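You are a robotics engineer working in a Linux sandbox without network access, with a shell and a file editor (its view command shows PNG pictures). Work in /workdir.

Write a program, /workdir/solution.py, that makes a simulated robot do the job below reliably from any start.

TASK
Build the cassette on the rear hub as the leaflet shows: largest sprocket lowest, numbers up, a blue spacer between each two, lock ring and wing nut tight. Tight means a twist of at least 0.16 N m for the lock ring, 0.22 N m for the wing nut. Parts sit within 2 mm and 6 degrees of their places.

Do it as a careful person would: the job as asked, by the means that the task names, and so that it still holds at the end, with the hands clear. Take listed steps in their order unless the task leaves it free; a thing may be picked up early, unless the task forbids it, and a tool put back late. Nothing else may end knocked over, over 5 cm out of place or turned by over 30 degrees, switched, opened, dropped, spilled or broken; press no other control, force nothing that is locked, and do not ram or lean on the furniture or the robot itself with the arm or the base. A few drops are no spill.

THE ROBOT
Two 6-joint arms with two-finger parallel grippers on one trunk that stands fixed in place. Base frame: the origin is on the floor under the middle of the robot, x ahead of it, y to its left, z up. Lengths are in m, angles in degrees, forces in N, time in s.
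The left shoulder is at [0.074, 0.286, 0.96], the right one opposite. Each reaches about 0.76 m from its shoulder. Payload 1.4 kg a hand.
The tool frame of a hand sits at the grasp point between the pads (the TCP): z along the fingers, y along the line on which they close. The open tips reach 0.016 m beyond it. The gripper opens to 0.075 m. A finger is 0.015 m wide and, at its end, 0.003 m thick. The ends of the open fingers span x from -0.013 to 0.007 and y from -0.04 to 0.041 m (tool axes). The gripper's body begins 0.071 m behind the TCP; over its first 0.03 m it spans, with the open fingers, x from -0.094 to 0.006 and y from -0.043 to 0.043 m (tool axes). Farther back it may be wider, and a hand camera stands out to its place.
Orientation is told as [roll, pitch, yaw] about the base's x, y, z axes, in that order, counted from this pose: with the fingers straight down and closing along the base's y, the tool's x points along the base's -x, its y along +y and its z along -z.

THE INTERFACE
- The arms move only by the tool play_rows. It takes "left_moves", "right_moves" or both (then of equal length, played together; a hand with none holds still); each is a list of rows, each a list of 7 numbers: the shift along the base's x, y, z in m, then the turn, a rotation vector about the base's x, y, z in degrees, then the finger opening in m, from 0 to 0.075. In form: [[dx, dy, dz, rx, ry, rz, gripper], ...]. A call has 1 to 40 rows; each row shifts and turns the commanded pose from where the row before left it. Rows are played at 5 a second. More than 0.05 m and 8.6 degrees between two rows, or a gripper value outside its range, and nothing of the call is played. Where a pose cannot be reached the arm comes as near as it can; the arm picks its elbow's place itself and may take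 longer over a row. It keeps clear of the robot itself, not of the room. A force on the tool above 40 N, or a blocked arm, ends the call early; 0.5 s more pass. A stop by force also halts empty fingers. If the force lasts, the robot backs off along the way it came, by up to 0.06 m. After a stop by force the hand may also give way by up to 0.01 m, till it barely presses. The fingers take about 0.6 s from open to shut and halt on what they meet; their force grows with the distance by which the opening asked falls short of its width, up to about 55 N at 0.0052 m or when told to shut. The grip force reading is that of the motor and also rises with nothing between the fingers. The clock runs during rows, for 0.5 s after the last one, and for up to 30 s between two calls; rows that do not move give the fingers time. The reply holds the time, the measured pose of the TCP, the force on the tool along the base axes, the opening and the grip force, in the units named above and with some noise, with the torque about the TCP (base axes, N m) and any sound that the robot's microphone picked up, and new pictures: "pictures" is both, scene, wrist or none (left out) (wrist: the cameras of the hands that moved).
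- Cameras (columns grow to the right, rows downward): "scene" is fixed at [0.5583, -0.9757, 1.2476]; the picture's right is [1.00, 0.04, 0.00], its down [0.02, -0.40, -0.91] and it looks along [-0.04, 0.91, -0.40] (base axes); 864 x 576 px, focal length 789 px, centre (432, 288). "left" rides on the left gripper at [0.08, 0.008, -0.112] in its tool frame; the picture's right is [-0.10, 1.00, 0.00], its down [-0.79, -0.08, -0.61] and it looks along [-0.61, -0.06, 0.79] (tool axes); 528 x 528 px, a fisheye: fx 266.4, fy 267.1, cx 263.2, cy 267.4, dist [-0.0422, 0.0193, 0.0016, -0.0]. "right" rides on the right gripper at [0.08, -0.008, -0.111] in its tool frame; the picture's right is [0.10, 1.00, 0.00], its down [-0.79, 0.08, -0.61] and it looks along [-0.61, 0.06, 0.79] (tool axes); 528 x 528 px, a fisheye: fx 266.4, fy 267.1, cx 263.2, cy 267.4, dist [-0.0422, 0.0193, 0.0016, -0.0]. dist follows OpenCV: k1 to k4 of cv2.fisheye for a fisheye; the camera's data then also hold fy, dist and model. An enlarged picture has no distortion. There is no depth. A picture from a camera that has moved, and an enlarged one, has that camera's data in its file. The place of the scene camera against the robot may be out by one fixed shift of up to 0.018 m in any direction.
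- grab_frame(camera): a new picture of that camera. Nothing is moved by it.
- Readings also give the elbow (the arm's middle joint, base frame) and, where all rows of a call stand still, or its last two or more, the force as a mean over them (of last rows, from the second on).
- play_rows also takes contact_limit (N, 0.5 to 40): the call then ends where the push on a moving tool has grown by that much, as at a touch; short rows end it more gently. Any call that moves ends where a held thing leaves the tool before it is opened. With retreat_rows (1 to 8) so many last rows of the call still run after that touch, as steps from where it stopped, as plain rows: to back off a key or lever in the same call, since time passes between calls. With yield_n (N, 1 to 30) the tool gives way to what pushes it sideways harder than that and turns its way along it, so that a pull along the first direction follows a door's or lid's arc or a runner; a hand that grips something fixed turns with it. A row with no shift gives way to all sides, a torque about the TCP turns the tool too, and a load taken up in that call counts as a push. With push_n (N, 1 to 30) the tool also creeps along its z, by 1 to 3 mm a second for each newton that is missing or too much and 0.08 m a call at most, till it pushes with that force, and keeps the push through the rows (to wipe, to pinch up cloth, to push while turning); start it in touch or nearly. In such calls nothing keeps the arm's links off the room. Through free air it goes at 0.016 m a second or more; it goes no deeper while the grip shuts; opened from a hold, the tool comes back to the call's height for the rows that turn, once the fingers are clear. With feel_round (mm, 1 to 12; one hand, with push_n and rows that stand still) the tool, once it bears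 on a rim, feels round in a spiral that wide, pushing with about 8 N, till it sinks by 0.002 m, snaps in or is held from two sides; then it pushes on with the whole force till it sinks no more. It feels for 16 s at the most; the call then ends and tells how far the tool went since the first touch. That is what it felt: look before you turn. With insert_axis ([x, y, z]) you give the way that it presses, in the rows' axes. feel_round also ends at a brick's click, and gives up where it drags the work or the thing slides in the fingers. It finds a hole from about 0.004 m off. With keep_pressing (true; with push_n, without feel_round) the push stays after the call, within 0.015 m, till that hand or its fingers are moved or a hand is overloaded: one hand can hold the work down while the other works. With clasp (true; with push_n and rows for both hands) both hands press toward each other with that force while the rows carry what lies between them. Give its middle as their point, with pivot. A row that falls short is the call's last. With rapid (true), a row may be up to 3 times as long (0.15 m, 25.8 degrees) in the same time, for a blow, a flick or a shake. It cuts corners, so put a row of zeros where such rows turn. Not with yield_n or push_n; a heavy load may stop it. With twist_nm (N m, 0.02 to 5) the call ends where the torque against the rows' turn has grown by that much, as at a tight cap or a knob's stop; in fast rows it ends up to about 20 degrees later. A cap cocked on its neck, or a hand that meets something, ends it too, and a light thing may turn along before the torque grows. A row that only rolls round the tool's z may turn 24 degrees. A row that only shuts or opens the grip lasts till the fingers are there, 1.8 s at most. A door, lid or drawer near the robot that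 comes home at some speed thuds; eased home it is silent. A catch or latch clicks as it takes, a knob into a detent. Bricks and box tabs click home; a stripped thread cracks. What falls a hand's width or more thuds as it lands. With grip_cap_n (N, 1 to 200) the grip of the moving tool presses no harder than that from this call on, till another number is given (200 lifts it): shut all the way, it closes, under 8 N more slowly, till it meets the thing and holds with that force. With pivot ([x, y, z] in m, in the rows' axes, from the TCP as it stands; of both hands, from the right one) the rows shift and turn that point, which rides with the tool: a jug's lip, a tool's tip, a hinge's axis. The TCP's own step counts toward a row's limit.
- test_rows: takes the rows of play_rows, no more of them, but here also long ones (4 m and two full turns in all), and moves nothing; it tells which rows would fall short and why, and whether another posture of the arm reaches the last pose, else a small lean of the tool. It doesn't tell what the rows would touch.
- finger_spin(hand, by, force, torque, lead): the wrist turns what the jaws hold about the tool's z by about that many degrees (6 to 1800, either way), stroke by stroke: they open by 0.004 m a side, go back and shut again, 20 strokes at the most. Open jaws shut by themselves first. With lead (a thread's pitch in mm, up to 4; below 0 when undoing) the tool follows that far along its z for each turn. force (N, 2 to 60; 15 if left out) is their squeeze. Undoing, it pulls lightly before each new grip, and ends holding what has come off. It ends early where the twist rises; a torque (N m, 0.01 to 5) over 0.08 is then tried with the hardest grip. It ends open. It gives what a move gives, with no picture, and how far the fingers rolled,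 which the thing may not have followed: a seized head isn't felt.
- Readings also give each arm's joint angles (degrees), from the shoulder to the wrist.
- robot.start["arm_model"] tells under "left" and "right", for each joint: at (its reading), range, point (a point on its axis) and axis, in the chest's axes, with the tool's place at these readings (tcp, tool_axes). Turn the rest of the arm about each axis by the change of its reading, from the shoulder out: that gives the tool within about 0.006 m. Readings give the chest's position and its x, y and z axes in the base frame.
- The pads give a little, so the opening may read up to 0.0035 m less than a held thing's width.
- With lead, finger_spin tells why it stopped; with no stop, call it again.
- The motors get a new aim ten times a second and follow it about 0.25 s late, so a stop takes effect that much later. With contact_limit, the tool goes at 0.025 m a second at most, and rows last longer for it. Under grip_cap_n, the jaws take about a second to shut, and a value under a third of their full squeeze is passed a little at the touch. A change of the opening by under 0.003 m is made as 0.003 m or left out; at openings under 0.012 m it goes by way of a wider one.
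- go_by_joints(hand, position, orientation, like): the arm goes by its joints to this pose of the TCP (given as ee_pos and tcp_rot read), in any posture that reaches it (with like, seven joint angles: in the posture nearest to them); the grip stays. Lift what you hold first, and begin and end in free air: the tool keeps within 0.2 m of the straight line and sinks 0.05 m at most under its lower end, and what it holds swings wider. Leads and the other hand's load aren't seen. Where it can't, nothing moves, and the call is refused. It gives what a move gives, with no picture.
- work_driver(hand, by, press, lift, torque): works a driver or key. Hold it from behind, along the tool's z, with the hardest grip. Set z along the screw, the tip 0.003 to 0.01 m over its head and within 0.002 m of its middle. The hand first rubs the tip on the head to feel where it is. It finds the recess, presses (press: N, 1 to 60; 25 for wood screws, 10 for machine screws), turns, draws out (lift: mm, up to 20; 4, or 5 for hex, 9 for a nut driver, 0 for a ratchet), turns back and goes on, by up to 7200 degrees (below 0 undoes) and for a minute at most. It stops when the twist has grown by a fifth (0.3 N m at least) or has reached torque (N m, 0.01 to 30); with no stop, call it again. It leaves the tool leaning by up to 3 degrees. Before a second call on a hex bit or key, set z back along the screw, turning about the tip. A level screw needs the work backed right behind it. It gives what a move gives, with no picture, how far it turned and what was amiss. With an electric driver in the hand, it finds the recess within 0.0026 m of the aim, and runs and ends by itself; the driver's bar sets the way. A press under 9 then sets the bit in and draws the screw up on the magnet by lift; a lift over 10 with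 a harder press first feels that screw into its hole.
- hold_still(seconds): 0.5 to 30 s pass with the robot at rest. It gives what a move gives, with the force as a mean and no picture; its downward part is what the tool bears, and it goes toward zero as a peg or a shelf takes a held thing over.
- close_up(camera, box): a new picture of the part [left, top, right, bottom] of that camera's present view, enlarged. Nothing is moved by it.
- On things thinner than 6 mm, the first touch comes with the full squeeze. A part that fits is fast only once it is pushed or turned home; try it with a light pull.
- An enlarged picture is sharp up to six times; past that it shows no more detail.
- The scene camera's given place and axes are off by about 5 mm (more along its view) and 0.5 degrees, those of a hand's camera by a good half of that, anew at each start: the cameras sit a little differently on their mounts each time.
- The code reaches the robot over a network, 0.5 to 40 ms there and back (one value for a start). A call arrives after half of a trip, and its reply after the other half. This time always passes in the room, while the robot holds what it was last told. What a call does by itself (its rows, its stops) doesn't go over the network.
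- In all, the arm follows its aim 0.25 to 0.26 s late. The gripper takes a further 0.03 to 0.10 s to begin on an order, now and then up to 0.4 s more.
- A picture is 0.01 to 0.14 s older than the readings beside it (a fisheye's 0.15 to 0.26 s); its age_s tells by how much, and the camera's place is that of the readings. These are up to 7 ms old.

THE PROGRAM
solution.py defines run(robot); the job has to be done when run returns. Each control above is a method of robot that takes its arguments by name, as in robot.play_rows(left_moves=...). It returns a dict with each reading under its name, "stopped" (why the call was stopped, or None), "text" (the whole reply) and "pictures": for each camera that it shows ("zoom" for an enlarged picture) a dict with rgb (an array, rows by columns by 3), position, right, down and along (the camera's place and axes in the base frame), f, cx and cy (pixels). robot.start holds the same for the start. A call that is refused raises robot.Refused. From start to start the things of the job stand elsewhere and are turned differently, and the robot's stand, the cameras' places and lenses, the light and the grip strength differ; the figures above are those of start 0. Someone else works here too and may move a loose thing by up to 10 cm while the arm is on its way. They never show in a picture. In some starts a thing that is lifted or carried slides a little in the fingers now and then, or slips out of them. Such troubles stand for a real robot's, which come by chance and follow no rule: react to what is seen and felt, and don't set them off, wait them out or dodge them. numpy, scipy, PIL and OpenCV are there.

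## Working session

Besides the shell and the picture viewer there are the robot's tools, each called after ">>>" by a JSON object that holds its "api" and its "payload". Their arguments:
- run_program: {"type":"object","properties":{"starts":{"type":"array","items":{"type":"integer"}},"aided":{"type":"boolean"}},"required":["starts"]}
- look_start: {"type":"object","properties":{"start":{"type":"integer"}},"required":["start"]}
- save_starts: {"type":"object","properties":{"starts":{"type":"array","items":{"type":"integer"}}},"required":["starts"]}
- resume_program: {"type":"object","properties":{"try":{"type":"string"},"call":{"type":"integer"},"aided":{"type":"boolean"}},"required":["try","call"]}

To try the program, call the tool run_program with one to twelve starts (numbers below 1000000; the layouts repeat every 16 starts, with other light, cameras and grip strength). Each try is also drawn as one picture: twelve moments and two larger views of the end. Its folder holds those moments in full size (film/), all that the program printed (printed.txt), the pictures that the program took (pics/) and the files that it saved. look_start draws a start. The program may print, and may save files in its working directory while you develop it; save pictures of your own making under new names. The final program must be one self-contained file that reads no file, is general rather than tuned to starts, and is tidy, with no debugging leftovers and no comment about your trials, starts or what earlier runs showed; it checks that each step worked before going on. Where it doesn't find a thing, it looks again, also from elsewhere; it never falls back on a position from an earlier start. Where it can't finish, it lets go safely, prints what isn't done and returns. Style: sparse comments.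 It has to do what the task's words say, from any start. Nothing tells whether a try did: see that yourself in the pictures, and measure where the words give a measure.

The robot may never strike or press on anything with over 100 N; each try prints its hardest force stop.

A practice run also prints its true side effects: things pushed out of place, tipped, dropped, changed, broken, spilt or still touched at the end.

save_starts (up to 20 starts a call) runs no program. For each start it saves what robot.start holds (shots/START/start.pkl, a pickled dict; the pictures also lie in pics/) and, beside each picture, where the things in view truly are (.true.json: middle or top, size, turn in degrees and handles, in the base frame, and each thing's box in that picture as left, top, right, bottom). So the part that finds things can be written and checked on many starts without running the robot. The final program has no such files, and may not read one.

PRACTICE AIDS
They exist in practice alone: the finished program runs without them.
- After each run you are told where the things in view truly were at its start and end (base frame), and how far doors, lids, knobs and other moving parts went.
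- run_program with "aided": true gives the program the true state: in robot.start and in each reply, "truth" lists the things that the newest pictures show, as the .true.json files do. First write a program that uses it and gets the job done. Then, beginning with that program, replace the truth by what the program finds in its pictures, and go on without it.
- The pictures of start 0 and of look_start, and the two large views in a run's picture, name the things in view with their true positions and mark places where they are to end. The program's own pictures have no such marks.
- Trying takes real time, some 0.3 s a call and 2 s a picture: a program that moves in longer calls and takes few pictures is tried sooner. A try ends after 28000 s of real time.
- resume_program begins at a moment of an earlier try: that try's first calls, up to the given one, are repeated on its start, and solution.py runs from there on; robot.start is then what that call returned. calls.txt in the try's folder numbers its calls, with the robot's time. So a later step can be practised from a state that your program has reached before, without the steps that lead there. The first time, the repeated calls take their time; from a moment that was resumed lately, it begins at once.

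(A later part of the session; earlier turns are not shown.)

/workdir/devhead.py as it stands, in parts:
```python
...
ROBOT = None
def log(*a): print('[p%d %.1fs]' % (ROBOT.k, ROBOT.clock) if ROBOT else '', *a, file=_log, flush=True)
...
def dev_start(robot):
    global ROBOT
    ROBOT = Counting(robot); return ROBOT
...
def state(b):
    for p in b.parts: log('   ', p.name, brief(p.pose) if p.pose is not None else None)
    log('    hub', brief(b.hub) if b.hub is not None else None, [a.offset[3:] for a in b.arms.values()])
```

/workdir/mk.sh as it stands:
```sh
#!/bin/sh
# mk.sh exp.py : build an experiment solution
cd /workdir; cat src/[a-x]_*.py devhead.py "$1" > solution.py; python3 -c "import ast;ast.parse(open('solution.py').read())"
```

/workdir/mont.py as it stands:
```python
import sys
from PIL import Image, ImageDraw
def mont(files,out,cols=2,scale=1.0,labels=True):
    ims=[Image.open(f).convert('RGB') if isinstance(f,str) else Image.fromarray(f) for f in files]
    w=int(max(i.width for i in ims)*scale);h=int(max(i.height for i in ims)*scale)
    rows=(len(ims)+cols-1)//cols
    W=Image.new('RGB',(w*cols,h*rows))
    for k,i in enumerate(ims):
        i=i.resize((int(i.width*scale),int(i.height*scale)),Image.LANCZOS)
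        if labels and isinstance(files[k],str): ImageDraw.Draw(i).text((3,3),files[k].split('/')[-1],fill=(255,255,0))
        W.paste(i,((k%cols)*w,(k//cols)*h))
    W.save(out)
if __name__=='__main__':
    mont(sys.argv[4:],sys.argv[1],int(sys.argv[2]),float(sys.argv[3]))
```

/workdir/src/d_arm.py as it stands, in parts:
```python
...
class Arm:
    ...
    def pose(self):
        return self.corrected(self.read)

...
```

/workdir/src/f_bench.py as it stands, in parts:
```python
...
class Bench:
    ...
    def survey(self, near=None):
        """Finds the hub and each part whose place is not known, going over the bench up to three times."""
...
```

```bash
cd /workdir && cat src/d_arm.py src/e_room.py src/f_bench.py
```

```text
# ---------------------------------------------------------------- an arm and its camera

OPEN = 0.075


def between(a, b, t):
    return Pose(a.p + t * (b.p - a.p), rot(t * rotvec(b.R @ a.R.T)) @ a.R)


def step(a, b):
    return np.r_[b.p - a.p, rotvec(b.R @ a.R.T)]


class Arm:
    """Poses are those of the TCP, corrected by how far the joints stand from their readings."""

    def __init__(self, robot, name):
        start = robot.start
        self.robot, self.name, self.lens = robot, name, start["pictures"][name]
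        self.base = start["chest position"] + np.array([0.06, 0.3 * SIDE[name], 0]) @ start["chest axes"]
        self.offset, self.tilt_info, self.tilt_sum = np.zeros(6), np.zeros((3, 3)), np.zeros(3)
        self.note(start)
        self.opening, self.still, self.aim, self.load = min(self.width, OPEN), True, self.read, np.zeros((0, 3))
        self.mount = self.given_mount = self.read.inv @ camera_pose(self.lens)
        self.mount_score = 0.3

    def note(self, reply):
        roll, pitch, yaw = reply[self.name + "_tcp_rot"]
        self.read = Pose(reply[self.name + "_ee_pos"], rot(Z * yaw) @ rot(Y * pitch) @ rot(X * roll) @ DOWN)
        self.width, self.stopped, self.text = reply[self.name + "_width"], reply["stopped"], reply["text"]
        self.force, self.torque = (np.array(reply[f"{self.name}_wrist_{k}"]) for k in ("force", "torque"))

    def joints(self, pose):
        return inverse(self.base, pose)[0]

    def corrected(self, pose, sign=1):
        q = self.joints(pose)
        return forward(self.base, q + sign * self.offset)[0] @ forward(self.base, q)[0].inv @ pose

    @property
    def pose(self):
        return self.corrected(self.read)

    @property
    def target(self):
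        """Where it was last sent: where it would be if nothing held it back."""
        return self.corrected(self.aim)

    def play(self, rows, **options):
        rows, self.still = [[*map(float, row), float(self.opening)] for row in rows], False
        for k in range(0, len(rows), 40):
            self.note(self.robot.play_rows(**{self.name + "_moves": rows[k:k + 40]}, **options))
            if self.stopped:
                self.aim = self.read
                return False
        return True

    def follow(self, path, pace=1.0, **options):
        """Goes along close-lying poses, gently at both ends."""
        path = [self.aim] + [self.corrected(pose, -1) for pose in path]
        self.aim = path[-1]
        steps = np.array([step(a, b) for a, b in zip(path, path[1:])])
        cost = np.maximum(np.linalg.norm(steps[:, :3], axis=1) / 0.032, np.linalg.norm(steps[:, 3:], axis=1) / 5.5)
        run = np.r_[0, np.cumsum(cost / pace + 1e-9)]
        t = np.linspace(0, 1, int(np.ceil(run[-1])) + 1)
        at = np.interp(run[-1] * (t - 0.4 * sin(360 * t) / (2 * np.pi)), run, np.arange(len(path)))
        poses = [between(path[int(k)], path[min(int(k) + 1, len(path) - 1)], k % 1) for k in at]
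        return self.play([step(a, b) for a, b in zip(poses, poses[1:])], **options)

    def glide(self, goal, pace=0.5, **options):
        return self.follow([goal], pace, **options)

    def rest_aim(self):
        if norm(self.read.p - self.aim.p) > 8 * MM:
            self.rest()
            self.aim = self.read

    def rest(self):
        for _ in range(4):
            if self.still:
                return
            before = self.read
            self.play(np.zeros((1, 6)))
            self.still = norm(self.read.p - before.p) < 0.25 * MM

    def settle(self, goal, within=0.6 * MM, tries=4, shake=2.0 * MM):
        """Makes up for sag; a fading shake keeps the joints from sticking."""
        way = unit(heading(azimuth(goal.p - self.base) + 70) + 1.3 * Z) * shake * 1.5
        wobble = np.diff([0, 1, -0.8, 0.6, -0.45, 0.3, -0.15, 0, 0])[:, None] * np.r_[way, 0, 0, 0]
        if norm(goal.p - self.target.p) > 5 * MM or norm(step(self.target, goal)[3:]) > 3:
            self.glide(goal)
        before, self.aim = self.aim, self.corrected(goal, -1)
        for k in range(tries):
            miss = step(self.read if k else before, self.aim)
            if k and norm(miss[:3]) < within and norm(miss[3:]) < 1000 * within:
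                break
            if norm(miss[:3]) > 0.03 or norm(miss[3:]) > 8:
                raise Failed(f"the {self.name} arm is held up")
            self.play(wobble + np.eye(len(wobble))[:, :1] * miss)

    def grip(self, opening, force=200):
        self.opening = float(np.clip(opening, 0, OPEN))
        self.play(np.zeros((2, 6)), grip_cap_n=force)

    def view(self, picture):
        self.read = camera_pose(picture) @ self.given_mount.inv
        return View(picture, self.pose @ self.mount)

    def close_up(self, points, margin):
        """An enlarged picture of these points with a margin round them."""
        self.rest()
        wide, points = View(self.lens, self.pose @ self.mount), np.atleast_2d(points)
        px, middle = wide.project(points), (points.min(0) + points.max(0)) / 2
        half = max(44, np.ptp(px, axis=0).max() / 2 + margin / wide.pixel_size(middle))
        half = int(np.clip(half * (unit(middle - wide.pose.p) @ wide.pose.R[:, 2]), 25, 130))
        middle = np.clip(np.rint((px.min(0) + px.max(0)) / 2), half, np.array(wide.rgb.shape[1::-1]) - half)
        box = [int(v) for v in (*(middle - half), *(middle + half))]
        return self.view(self.robot.close_up(camera=self.name, box=box)["pictures"]["zoom"])

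    def blind(self):
        """What its hand hides."""
        return hand_shape(self.width), self.pose

    def calibrate(self):
        """Finds out from the fingertips how the camera sits on the hand."""
        self.grip(0.04)
        view = self.close_up(self.pose @ np.array([[0.005, 0.024, 0.008], [0.005, -0.024, 0.008]]), 0.01)
        shape, pose = self.blind()
        start = search(view, shape, [pose], 0.009)[0][1]
        fit = Fit([view], shape, pose, [0.005] * 3 + [0.02] * 3, spans=(5, 3, 2, 2), start=start)
        if fit.score > self.mount_score:
            self.mount, self.mount_score = fit.pose.inv @ view.pose, fit.score
        self.grip(OPEN)

    def learn_tilt(self, thing, doubt):
        """Takes a thing seen from the present pose as level, to within so many degrees."""
        q, pose = self.joints(self.pose), self.pose
        axes = np.array([rotvec(forward(self.base, q + d)[0].R @ pose.R.T) for d in np.eye(6)[3:]]).T[:2]
        turn = rotvec(swing(thing.R[:, 2], Z))[:2] + axes @ self.offset[3:]
        self.tilt_info = 0.85 * self.tilt_info + axes.T @ axes / doubt ** 2
        self.tilt_sum = 0.85 * self.tilt_sum + axes.T @ turn / doubt ** 2
        self.offset[3:] = np.linalg.solve(self.tilt_info + np.eye(3) / 2.0 ** 2, self.tilt_sum)
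        return self.pose @ pose.inv @ thing


# ---------------------------------------------------------------- keeping clear

PLATFORM_FRONT, PLATFORM_TOP = 0.165, 0.89


def arm_balls(base, q, opening, load=np.zeros((0, 3))):
    """Rows of x, y, z and radius that stand for the hand, its load and the arm's links."""
    pose, (_, elbow, bend, wrist) = forward(base, q)
    points = pose @ np.vstack([hand_points(opening), load])
    drum = wrist + 0.06 * np.cross(unit(wrist - bend), heading(q[0] + 90))
    links = np.vstack([np.linspace(elbow, bend, 7), wrist, drum])
    return np.vstack([np.c_[points, np.zeros(len(points))], np.c_[links, np.full(len(links), 0.042)]])


def balls_of(arm):
    return arm_balls(arm.base, arm.joints(arm.pose), arm.width, arm.load)


class Room:
    """What an arm must not meet: the table, the robot's platform, upright posts and balls."""

    def __init__(self, table, posts, balls):
        self.table, self.posts, self.balls = table, np.reshape(posts, (-1, 5)), balls

    def gap(self, balls):
        p, r = balls[:, :3], balls[:, 3]
        gap = np.minimum(p[:, 2] - self.table, np.maximum(p[:, 0] - PLATFORM_FRONT, p[:, 2] - PLATFORM_TOP))
        if len(self.posts):
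            radius, low, high = self.posts[:, 2:].T
            out = cdist(p[:, :2], self.posts[:, :2]) - radius
            gap = np.minimum(gap, np.maximum(out, np.maximum(low - p[:, 2:], p[:, 2:] - high)).min(1))
        if len(self.balls):
            gap = np.minimum(gap, (cdist(p, self.balls[:, :3]) - self.balls[:, 3]).min(1) - 0.015)
        return (gap - r).min()

    def fits(self, arm, pose, opening):
        """Degrees that the joints have to spare at a pose, and the gap left there."""
        q, spare = inverse(arm.base, pose)
        return spare, self.gap(arm_balls(arm.base, q, opening, arm.load)) if spare > 0 else -1.0

    def route(self, arm, goal, margin=0.025):
        """A clear way to the goal by the joints, bowed up and back as far as need be, or None."""
        a, b = arm.joints(arm.target), arm.joints(goal)
        ends = [self.gap(arm_balls(arm.base, q, arm.width, arm.load)) for q in (a, b)]
        if ends[1] < 0:
            return None
        for lift, fold in ((0, 0), (8, 0), (8, 8), (16, 0), (16, 16), (28, 10), (28, 28), (45, 20), (45, 45)):
            t = np.linspace(0, 1, 3 + int(abs(b - a).max() + 2 * lift) // 4)[1:, None]
            bow = (1 - abs(2 * t - 1) ** 3) * [0, -lift - fold / 2, fold, lift - fold / 2, 0, 0]
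            way = np.clip(a + t * (b - a) + bow, np.minimum(LOW + 3, b), np.maximum(HIGH - 3, b))
            poses = [forward(arm.base, q)[0] for q in way]
            needs = (min(margin, ends[0] + 0.15 * norm(pose.p - arm.target.p) - 0.003,
                         ends[1] + 0.15 * norm(pose.p - goal.p) - 0.003) for pose in poses)
            if all(self.gap(arm_balls(arm.base, q, arm.width, arm.load)) > need for q, need in zip(way, needs)):
                return poses
        return None


def lookouts(arm, point, distances, elevations, turns, dips):
    """Poses from which the camera sees a point; dip is how far off the fingers' direction."""
    bearing = azimuth(point - arm.base)
    for distance, elevation, turn, dip in itertools.product(distances, elevations, turns, dips):
        ray = heading(bearing + turn) * cos(elevation) - Z * sin(elevation)
        R = attitude(bearing + turn, 90 - elevation - dip)
        yield Pose(point - distance * ray - R @ arm.mount.p, R)


# ---------------------------------------------------------------- the bench and what is on it

TABLE, STANDS = 0.74, 0.021
CELL, GOOD = 0.25, 0.5
RING = heading(np.arange(0, 360, 45))
CELLS = [np.array([x, y, TABLE + STANDS]) for y in (0.42, 0.17, -0.08, -0.33) for x in (0.31, 0.56)]


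class Bench:
    def __init__(self, robot):
        self.arms = {name: Arm(robot, name) for name in HANDS}
        self.parts, self.built, self.hub = all_parts(), [], None

    @property
    def table(self):
        return TABLE if self.hub is None else self.hub.p[2] - HUB_HEIGHT

    def room(self, arm, without=None, alone=False):
        balls = np.zeros((0, 4)) if alone else balls_of(self.arms[OTHER[arm.name]])
        if self.hub is None:
            return Room(TABLE + HUB_HEIGHT + AXLE_TOP + 0.01, [], balls)
        x, y, z = self.hub.p
        posts = [(x, y, r * MM, z + low * MM, z + high * MM) for r, low, high in
                 ((5, 0, 28), (17.5, -38, 0), (30, -135, -38), (82, -150, -133))]
        for part in self.parts:
            if part.pose is not None and part is not without:
                points = part.pose @ part.hull
                middle = points.mean(0)
                reach = np.hypot(*(points - middle)[:, :2].T).max()
                posts.append((*middle[:2], reach, points[:, 2].min(), points[:, 2].max()))
        return Room(self.table, posts, balls)

    def go(self, arm, goal):
        """Moves through free air; the other arm makes way if it has to."""
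        arm.rest_aim()
        way = self.room(arm).route(arm, goal)
        if way is None:
            self.park(self.arms[OTHER[arm.name]])
            way = self.room(arm).route(arm, goal)
        if way is None or not arm.follow(way):
            raise Failed(f"the {arm.name} arm has no clear way")

    def park(self, arm):
        bearing = 35 * SIDE[arm.name]
        goal = Pose(arm.base + 0.28 * heading(bearing) + 0.08 * Z, attitude(bearing, 15))
        arm.rest_aim()
        way = self.room(arm).route(arm, goal) or self.room(arm).route(arm, goal, 0.005)
        if way is None or not arm.follow(way):
            raise Failed(f"the {arm.name} arm cannot make way")

    def look_down_on(self, point, again=0):
        arm = min(self.arms.values(), key=lambda arm: norm(point - arm.base))
        room = self.room(arm, alone=True)
        for pose in lookouts(arm, point, [0.38], range(70 - 10 * again, 30, -5), [(0, 25, -25)[again % 3]], [12]):
            spare, gap = room.fits(arm, pose, OPEN)
            if spare > 6 and gap > 0.025:
                self.go(arm, pose)
                return arm
        return None

    def taken(self, part, pose):
        return any(norm((other.pose @ other.middle - pose @ part.middle)[:2]) < other.radius + part.radius / 2 + 5 * MM
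                   for other in self.parts if other.pose is not None)

    def scan(self, cell, wanted, again):
        """Looks over a cell for the wanted parts; gives the places where the hub may stand."""
        arm = self.look_down_on(cell, again)
        if arm is None:
            return []
        if arm.mount_score < 0.55:
            arm.calibrate()
        kinds, spots, feet, seen = [part.name for part in wanted], [], [], []
        for dx, dy in itertools.product((-CELL / 4, CELL / 4), repeat=2):
            point = np.array([cell[0] + dx, cell[1] + dy, self.table])
            view = overhead(arm.close_up(point + 0.02 * Z + 0.125 * RING, 0), point + 0.015 * Z, 0.15)
            feet += green_feet(view, point + 0.015 * Z)
            for part in {part.name: part for part in wanted}.values():
                for stand in [part.stand] + [3 * MM] * (again > 0 and part.stand > 10 * MM):
                    spots += [(*spot, part) for spot in part.spots(view, point + stand * Z, kinds.count(part.name))]
        missed, read, pose = [], arm.read, arm.pose
        for _, guesses, kind in sorted(spots, key=lambda spot: -spot[0]):
            part, at = next((p for p in wanted if p.name == kind.name and p.pose is None), None), guesses[0] @ kind.middle
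            if part is None or self.taken(part, guesses[0]) or any(k is kind and norm(p - at) < 0.015 for k, p in missed):
                continue
            view = arm.close_up(at, part.shape.radius + 0.018)
            fit = part.find([view], guesses, 0.018, 3, [arm.blind()])
            if fit.score > GOOD and part.has_colour(view, fit.pose):
                part.pose = fit.pose
                seen.append((part, arm.pose.inv @ fit.pose))
            else:
                missed.append((kind, at))
        for part, held in seen:
            if part.height < 5 * MM and part.pose.tilt < 6:
                arm.learn_tilt(arm.pose @ held, 0.04 / part.radius)
        for part, held in seen:
            part.pose = arm.pose @ held
        return [(misfit, arm.corrected(read) @ pose.inv @ foot) for misfit, foot in feet]

    def survey(self, near=None):
        """Finds the hub and each part whose place is not known, going over the bench up to three times."""
        for again in range(3):
            feet = []
            for cell in CELLS if near is None else sorted(CELLS, key=lambda cell: norm(cell - near)):
                wanted = [part for part in self.parts if part.pose is None]
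                if wanted or self.hub is None and not any(misfit < 0.012 for misfit, _ in feet):
                    feet += self.scan(cell, wanted, again)
            for _, guess in sorted(feet, key=lambda foot: foot[0])[:4]:
                if self.hub is None:
                    self.find_hub(guess)
            lost = [part.name for part in self.parts if part.pose is None] + ["hub"] * (self.hub is None)
            if not lost:
                return
        raise Failed("cannot find the " + ", ".join(lost))

    def hub_views(self, hub):
        eye = self.arms["left"]
        return [eye.close_up(hub @ np.array([[0, 0, AXLE_TOP], [0, 0, -0.045]]), 0.03),
                eye.close_up(hub @ (0.08 * RING + FOOT.high * Z), 0.01)]

    def find_hub(self, guess):
        eye = self.arms["left"]
        room = self.room(eye, alone=True)
        for pose in lookouts(eye, guess.p - 0.04 * Z, (0.3, 0.34, 0.38), (45, 40, 35), (0, 25, -25), [12]):
            spare, gap = room.fits(eye, pose, OPEN)
            if spare > 6 and gap > 0.015:
                self.go(eye, pose)
                views, blind = self.hub_views(guess), [eye.blind()]
                turns = [guess.turned(Z * (quarter + turn)) for quarter in (0, 90) for turn in range(-9, 10, 3)]
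                foot = locate(views[1:], Shape([FOOT], BARREL), turns, 0.03, (1, 1, 3), blind, tries=5).pose
                fit = locate(views, HUB, [foot, foot @ flat(0 * Z, 180)], 0.012, (3, 3, 2), blind, tries=4)
                if fit.score > 0.4:
                    self.hub = eye.learn_tilt(fit.pose, 0.3)
                return
```

```bash
cd /workdir; cat dev.py show.py; ls exp runs
```

```text
"""offline helpers"""
import os,glob,json,pickle,sys,time
import numpy as np, cv2
from PIL import Image
_src=''.join(open(f).read() for f in sorted(glob.glob('/workdir/src/[a-x]_*.py')))
exec(compile(_src,'solution_src','exec'))
from mont import mont
np.set_printoptions(precision=2,suppress=True,linewidth=170)
def loadpic(n):
    n=n.replace('.png','')
    c=pickle.load(open(n+'.pkl','rb')) if os.path.exists(n+'.pkl') else json.load(open(n+'.json'))
    c['rgb']=np.array(Image.open(n+'.png').convert('RGB')); return c
def loadview(n):
    c=loadpic(n); return View(c,camera_pose(c))
def overlay(view,items,k=2,gamma=1.0,crop=None):
    im=(255*(view.rgb/255.)**gamma).astype(np.uint8)
    im=cv2.resize(im,None,fx=k,fy=k,interpolation=cv2.INTER_CUBIC); al=[]
    for it in items:
        shape,pose=it[:2]; others=it[2] if len(it)>2 else ()
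        _,px,n,o=shape.edges(view,pose,others); al.append(px)
        for p,oo in zip(px,o):
            cv2.circle(im,tuple(int(round(x*16)) for x in (p+0.5)*k-0.5),12,(255,0,0) if oo else (0,200,0),-1,cv2.LINE_AA,4)
    if crop and len(np.vstack(al)):
        px=np.vstack(al)*k; c=(px.max(0)+px.min(0))/2; h=np.ptp(px,axis=0).max()*0.58+6
        M=np.array([[crop/2/h,0,crop/2-c[0]*crop/2/h],[0,crop/2/h,crop/2-c[1]*crop/2/h]])
        im=cv2.warpAffine(im,M,(crop,crop),flags=cv2.INTER_AREA)
    return im
def truth(i):
    T={}
    for c in ['scene','left','right']:
        for t in json.load(open(f'/workdir/shots/{i}/pics/000_{c}.true.json'))['things']:
            T[(t['name'],tuple(t['centre']))]=t
    return list(T.values())
def groups(items,sh,span=5,rq=0.5):
    """items: (view,pose[,others]); prints radial/height residual for each circle or silhouette of the model"""
    G={}
    for it in items:
        v,pose=it[:2]
        P,px,n,o=sh.edges(v,pose,it[2] if len(it)>2 else ())
        off,st=edge_peaks(cv2.GaussianBlur(v.rgb.astype(np.float32),(0,0),0.8),px,n,span)
        b=(st/(1+(off/(.7*span))**2)**2).argmax(1); r=np.arange(len(P)); m=off[r,b]; s=st[r,b]
        gr,gz=[((v.project(pose@(P+MM*d))-px)*n).sum(1) for d in (unit(P*[1,1,0]),Z)]
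        lv=np.array(sorted({round(x*1000,2) for bb in sh.bodies if hasattr(bb,'low') for x in (bb.low,bb.high)}))
        for p,*row in zip(P*1000,gr,gz,m,s):
            z=round(p[2],2) if len(lv) and abs(lv-p[2]).min()<1e-3 else 999
            G.setdefault((z,round(np.hypot(*p[:2])/rq)*rq),[]).append(row)
    for k in sorted(G):
        A=np.array(G[k]); ok=A[:,3]>.3
        if len(A)<15*len(items)/4 : continue
        if ok.sum()<10: print(k,'n',len(A),'not seen'); continue
        B=A[ok]; w=np.ones(len(B))
        for _ in range(10):
            x=np.linalg.solve((B[:,:2].T*w)@B[:,:2]+np.eye(2)*3,(B[:,:2].T*w)@B[:,2]); e=B[:,2]-B[:,:2]@x; w=1/(1+(e/.8)**2)**2
        print(k,'n',len(A),'seen %.2f'%(np.sum(abs(e)<1)/len(A)),'dr %.2f dz %.2f'%tuple(x))
class Up(pickle.Unpickler):
    def persistent_load(self,k): return globals()[k[1]] if k[0]=='cls' else k[1]
def records(run):
    u=Up(open(run+'/rec.pkl','rb')); out=[]
    while True:
        try: out.append(u.load())
        except (EOFError,pickle.UnpicklingError): return out
def fat(run,d):
    v=View.__new__(View); v.__dict__.update(d); v.rgb=np.array(Image.open(picfiles(run)[d["rgb"]-1]).convert('RGB')); v.smooth=cv2.GaussianBlur(v.rgb.astype(np.float32),(0,0),.8); return v
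def brief(p): return '%s yaw %.1f tilt %s'%(p.p*1000,p.yaw,rotvec(swing(Z,p.R[:,2]))[:2])
def picfiles(run): return sorted((f for f in glob.glob(run+'/pics/*_zoom.png')),key=lambda f:int(os.path.basename(f).split('_')[0]))
def cells014(st):
    run=f'runs/014_start{st}'; R=records(run); out=[]
    for f in picfiles(run):
        c=json.load(open(f[:-3]+'json'))
        for r in R:
            if abs(c['f']-r['view']['focal'][0])<.01 and abs(c['cx']-r['view']['centre'][0])<.01 and norm(r['view']['pose'].p-c['position'])<.02:
                d=dict(r['view']); d['rgb']=picfiles(run).index(f)+1; out.append((fat(run,d),r['cell'],r['blind']))
    return out
"""show.py run [sel] : list locate records; with indices draws overlays to /tmp/m.png"""
from dev import *
run=sys.argv[1]; R=[r for r in records(run) if r['tag']=='locate']
def others(r): return r['k'].get('others',r['a'][2] if len(r['a'])>2 else ())
sel=[]
for a in sys.argv[2:]:
    if a[0]=='p': lo,hi=(a[1:].split(':')*2)[:2]; sel+=[k for k,r in enumerate(R) if int(lo)<=r['views'][0]['rgb']<=int(hi)]
    elif ':' in a: sel+=list(range(len(R)))[slice(*[int(x) if x else None for x in a.split(':')])]
    elif a[0]=='<': sel+=[k for k,r in enumerate(R) if r['score']<float(a[1:])]
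    else: sel.append(int(a)%len(R))
for k in sel or range(len(R)):
    r=R[k]; print(k,'p%d'%r['views'][0]['rgb'],r['where'],'r%.0f'%(r['shape'].radius*1e3),'%.2f'%r['score'],brief(r['pose']))
if sel and not os.environ.get('NOPIC'):
    ims=[]; S=int(os.environ.get('S',400))
    for k in sel:
        r=R[k]
        for d in r['views']:
            im=cv2.resize(overlay(fat(run,d),[(r['shape'],r['pose'],others(r))],2,.7,S if os.environ.get('CROP') else None),(S,S),interpolation=cv2.INTER_AREA); cv2.putText(im,'%d p%d %.2f'%(k,d['rgb'],r['score']),(4,16),0,.55,(255,255,0),2); ims.append(im)
    mont(ims,'/tmp/m.png',min(len(ims),1600//S),1)
exp:
e1.py
e2.py
e3.py
e4.py
e5.py
e6.py

runs:
002_start3
003_start2
004_start2
005_start7
006_start4
006_start8
006_start9
007_start4
008_start0
008_start2
008_start4
008_start9
009_start9
010_start4
010_start9
011_start0
011_start9
012_start0
012_start9
013_start0
013_start4
013_start9
014_start0
014_start1
014_start12
014_start15
014_start3
014_start5
014_start6
014_start8
015_start0
015_start6
015_start8
016_start0
016_start5
```

```bash
cd /workdir && cat exp/e6.py; echo ------; cat exp/e5.py | head -60; echo -----; cat exp/e3.py
```

```text
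def run(robot):
    robot=dev_start(robot); b=Bench(robot); t=time.process_time()
    try: b.survey()
    except Exception: log(traceback.format_exc())
    state(b); log('cpu',time.process_time()-t)
------
def run(robot):
    a=Arm(robot,'left')
    for g in (Pose([0.42,0.3,0.9],attitude(0,18)),Pose([0.62,0.25,0.83],attitude(-5,32))):
        travel(a,g)
        r=lambda v,t=0:np.r_[np.array(v)*MM,0,0,t]
        def ramp(v,fr): return [r(v)]+[-r(v)*f for f in fr]
        def decay(v,amps):
            P=[0]+[x*(-1)**i for i,x in enumerate(amps)]+[0]; return [r(v)*(q-p) for p,q in zip(P,P[1:])]
        prof={'A':ramp([0,0,8],[.5,.5]),'B':ramp([0,4,8],[.25]*4),'B2':ramp([0,4,8],[0,.4,.3,.2,.1]),'B3':ramp([-4,4,8],[0,.5,.5]),'D':ramp([0,4,8],[.125]*8),
              'C':decay([0,2,3],[1,.85,.7,.55,.4,.25]),'C2':decay([2,2,2],[1,.85,.7,.55,.4,.25]),'E':ramp([0,3,5],[0,1])}
        for k,rows in prof.items():
            L=[];S=[]
            for i in range(6):
                c=r([.5*(i%2*2-1),.5*(i%2*2-1),.5*(i%2*2-1)]); rr=np.array(rows+[r([0,0,0])]*2); rr[0]+=c
                a.play(rr); L.append((a.read.p-g.p)*1000-np.array([.5,.5,.5])*(i%2-1))
                if i%3==0: p=a.read.p; a.play(np.zeros((2,6))); S.append(norm(a.read.p-p)*1000)
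            log(k,'mean',np.mean(L,0),'std',np.std(L,0),'creep',np.array(S))
        p=a.read.p
        for w,f in ((.03,200),(0,30),(.075,200)):
            a.grip(w,f); log('grip',w,(a.read.p-p)*1000,a.width)
-----
def calibrate(a):
    a.grip(.04)
    v=a.close_up(a.pose@np.array([[.005,s*.024,.008] for s in (1,-1)]),.010); sh=fingers(a.width); T=a.pose
    f=Fit([v],sh,T,[.005]*3+[.02]*3,start=search(v,sh,[T],.009)[0],spans=(5,3,2,2))
    a.mount=f.pose.inv@v.pose; log('cal',a.name,(T.inv@f.pose).p*1000,f.score)
def run(robot):
    L,R=Arm(robot,'left'),Arm(robot,'right')
    for a in (L,R):
        travel(a,Pose([0.36,SIDE[a.name]*0.3,0.97],attitude(0,0))); calibrate(a)
    L.grip(.0)
    g=Pose([0.33,0.10,0.99],attitude(-20,10)); travel(L,g)
    travel(R,aim(R,g.p,70,56,.19)); R.play(np.zeros((3,6)))
    keep('side0',R.close_up(L.pose.p,.025),tool=pp(L.pose),w=L.width)
    L.glide(L.pose.shifted([0,0,.025])); L.play(np.zeros((3,6)))
    keep('side1',R.close_up(L.pose.p-[0,0,.015],.025),tool=pp(L.pose),w=L.width)
    travel(R,Pose([0.3,-0.35,0.98],attitude(0,0)))
    a=L; s=true_pose(robot,'twenty-four'); sh=sprocket(24); b0=azimuth(s.p-a.base); a.grip(.012)
    for lean in (0,15,30,40):
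        Rr=attitude(b0,lean); tip=np.array([.0045,0,.016])
        g=Pose(s.p+heading(b0)*.028-Rr@tip+[0,0,.03],Rr)
        if lean==0: travel(a,g.shifted([0,0,.1]))
        a.glide(g); a.play(np.zeros((2,6)))
        def look(first=False):
            nonlocal s
            v=a.close_up(s@(heading(np.arange(0,360,45))*.05),.01); oth=[(fingers(a.width),a.pose)]
            s=search(v,sh,[s.turned(Z*d) for d in np.arange(-4.5,4.6,1.5)],.02 if first else .005,oth)[0]
            f=Fit([v],sh,s,[.01]*3+[3]*3,oth); s=a.learn_tilt(f.pose,.3); t=s.inv@a.pose
            log(lean,'tip above top %.2f'%((t@tip)[2]*1000-2),'tcp z %.2f'%(t.p[2]*1000-2),'lean %.1f'%np.degrees(np.arccos(-t.R[2,2])),'side %.1f'%np.degrees(t.R[2,1]),'sc %.2f'%f.score,a.force)
            return v
        look(True)
        a.glide(Pose(s.p+heading(b0)*.028-Rr@tip+[0,0,.004],Rr)); look()
        for k in range(2):
            a.play([[0,0,-.001,0,0,0]]*6); v=look()
        keep(f'touch{lean}',v)
        a.play([[0,0,.01,0,0,0]]*4)
```

View /workdir/start0/pics/000_scene.png

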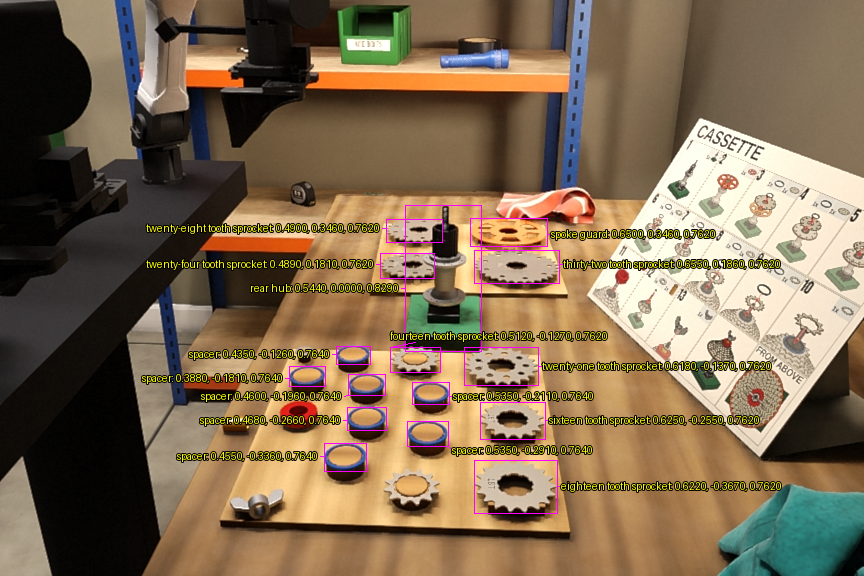

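```bash
cd /workdir && python3 - <<'E'
s=open('src/f_bench.py').read()
s=s.replace("kinds, spots, feet, seen = [part.name for part in wanted], [], [], []","kinds, spots, feet, seen = [part.name for part in self.parts], [], [], []")
open('src/f_bench.py','w').write(s)
E
cat >> devhead.py <<'E'
def dump_state(b, name='state.pkl'):
    d = dict(parts=[None if p.pose is None else (p.pose.p, p.pose.R) for p in b.parts], hub=None if b.hub is None else (b.hub.p, b.hub.R), built=len(b.built),
             arms={n: dict(base=a.base, offset=a.offset, tilt_info=a.tilt_info, tilt_sum=a.tilt_sum, mount=(a.mount.p, a.mount.R), given=(a.given_mount.p, a.given_mount.R), mount_score=a.mount_score,
                           lens={k: v for k, v in a.lens.items() if k != 'rgb'}, read=(a.read.p, a.read.R), aim=(a.aim.p, a.aim.R), opening=a.opening, width=a.width) for n, a in b.arms.items()}, n=ROBOT.n)
    pickle.dump(d, open(name, 'wb'))
E
cat > exp/e6.py <<'E'
def run(robot):
    robot=dev_start(robot); b=Bench(robot); t=time.process_time()
    try: b.survey()
    except Exception: log(traceback.format_exc())
    state(b); log('cpu',time.process_time()-t); dump_state(b)
E
./mk.sh exp/e6.py
```

```text
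(no output)
```

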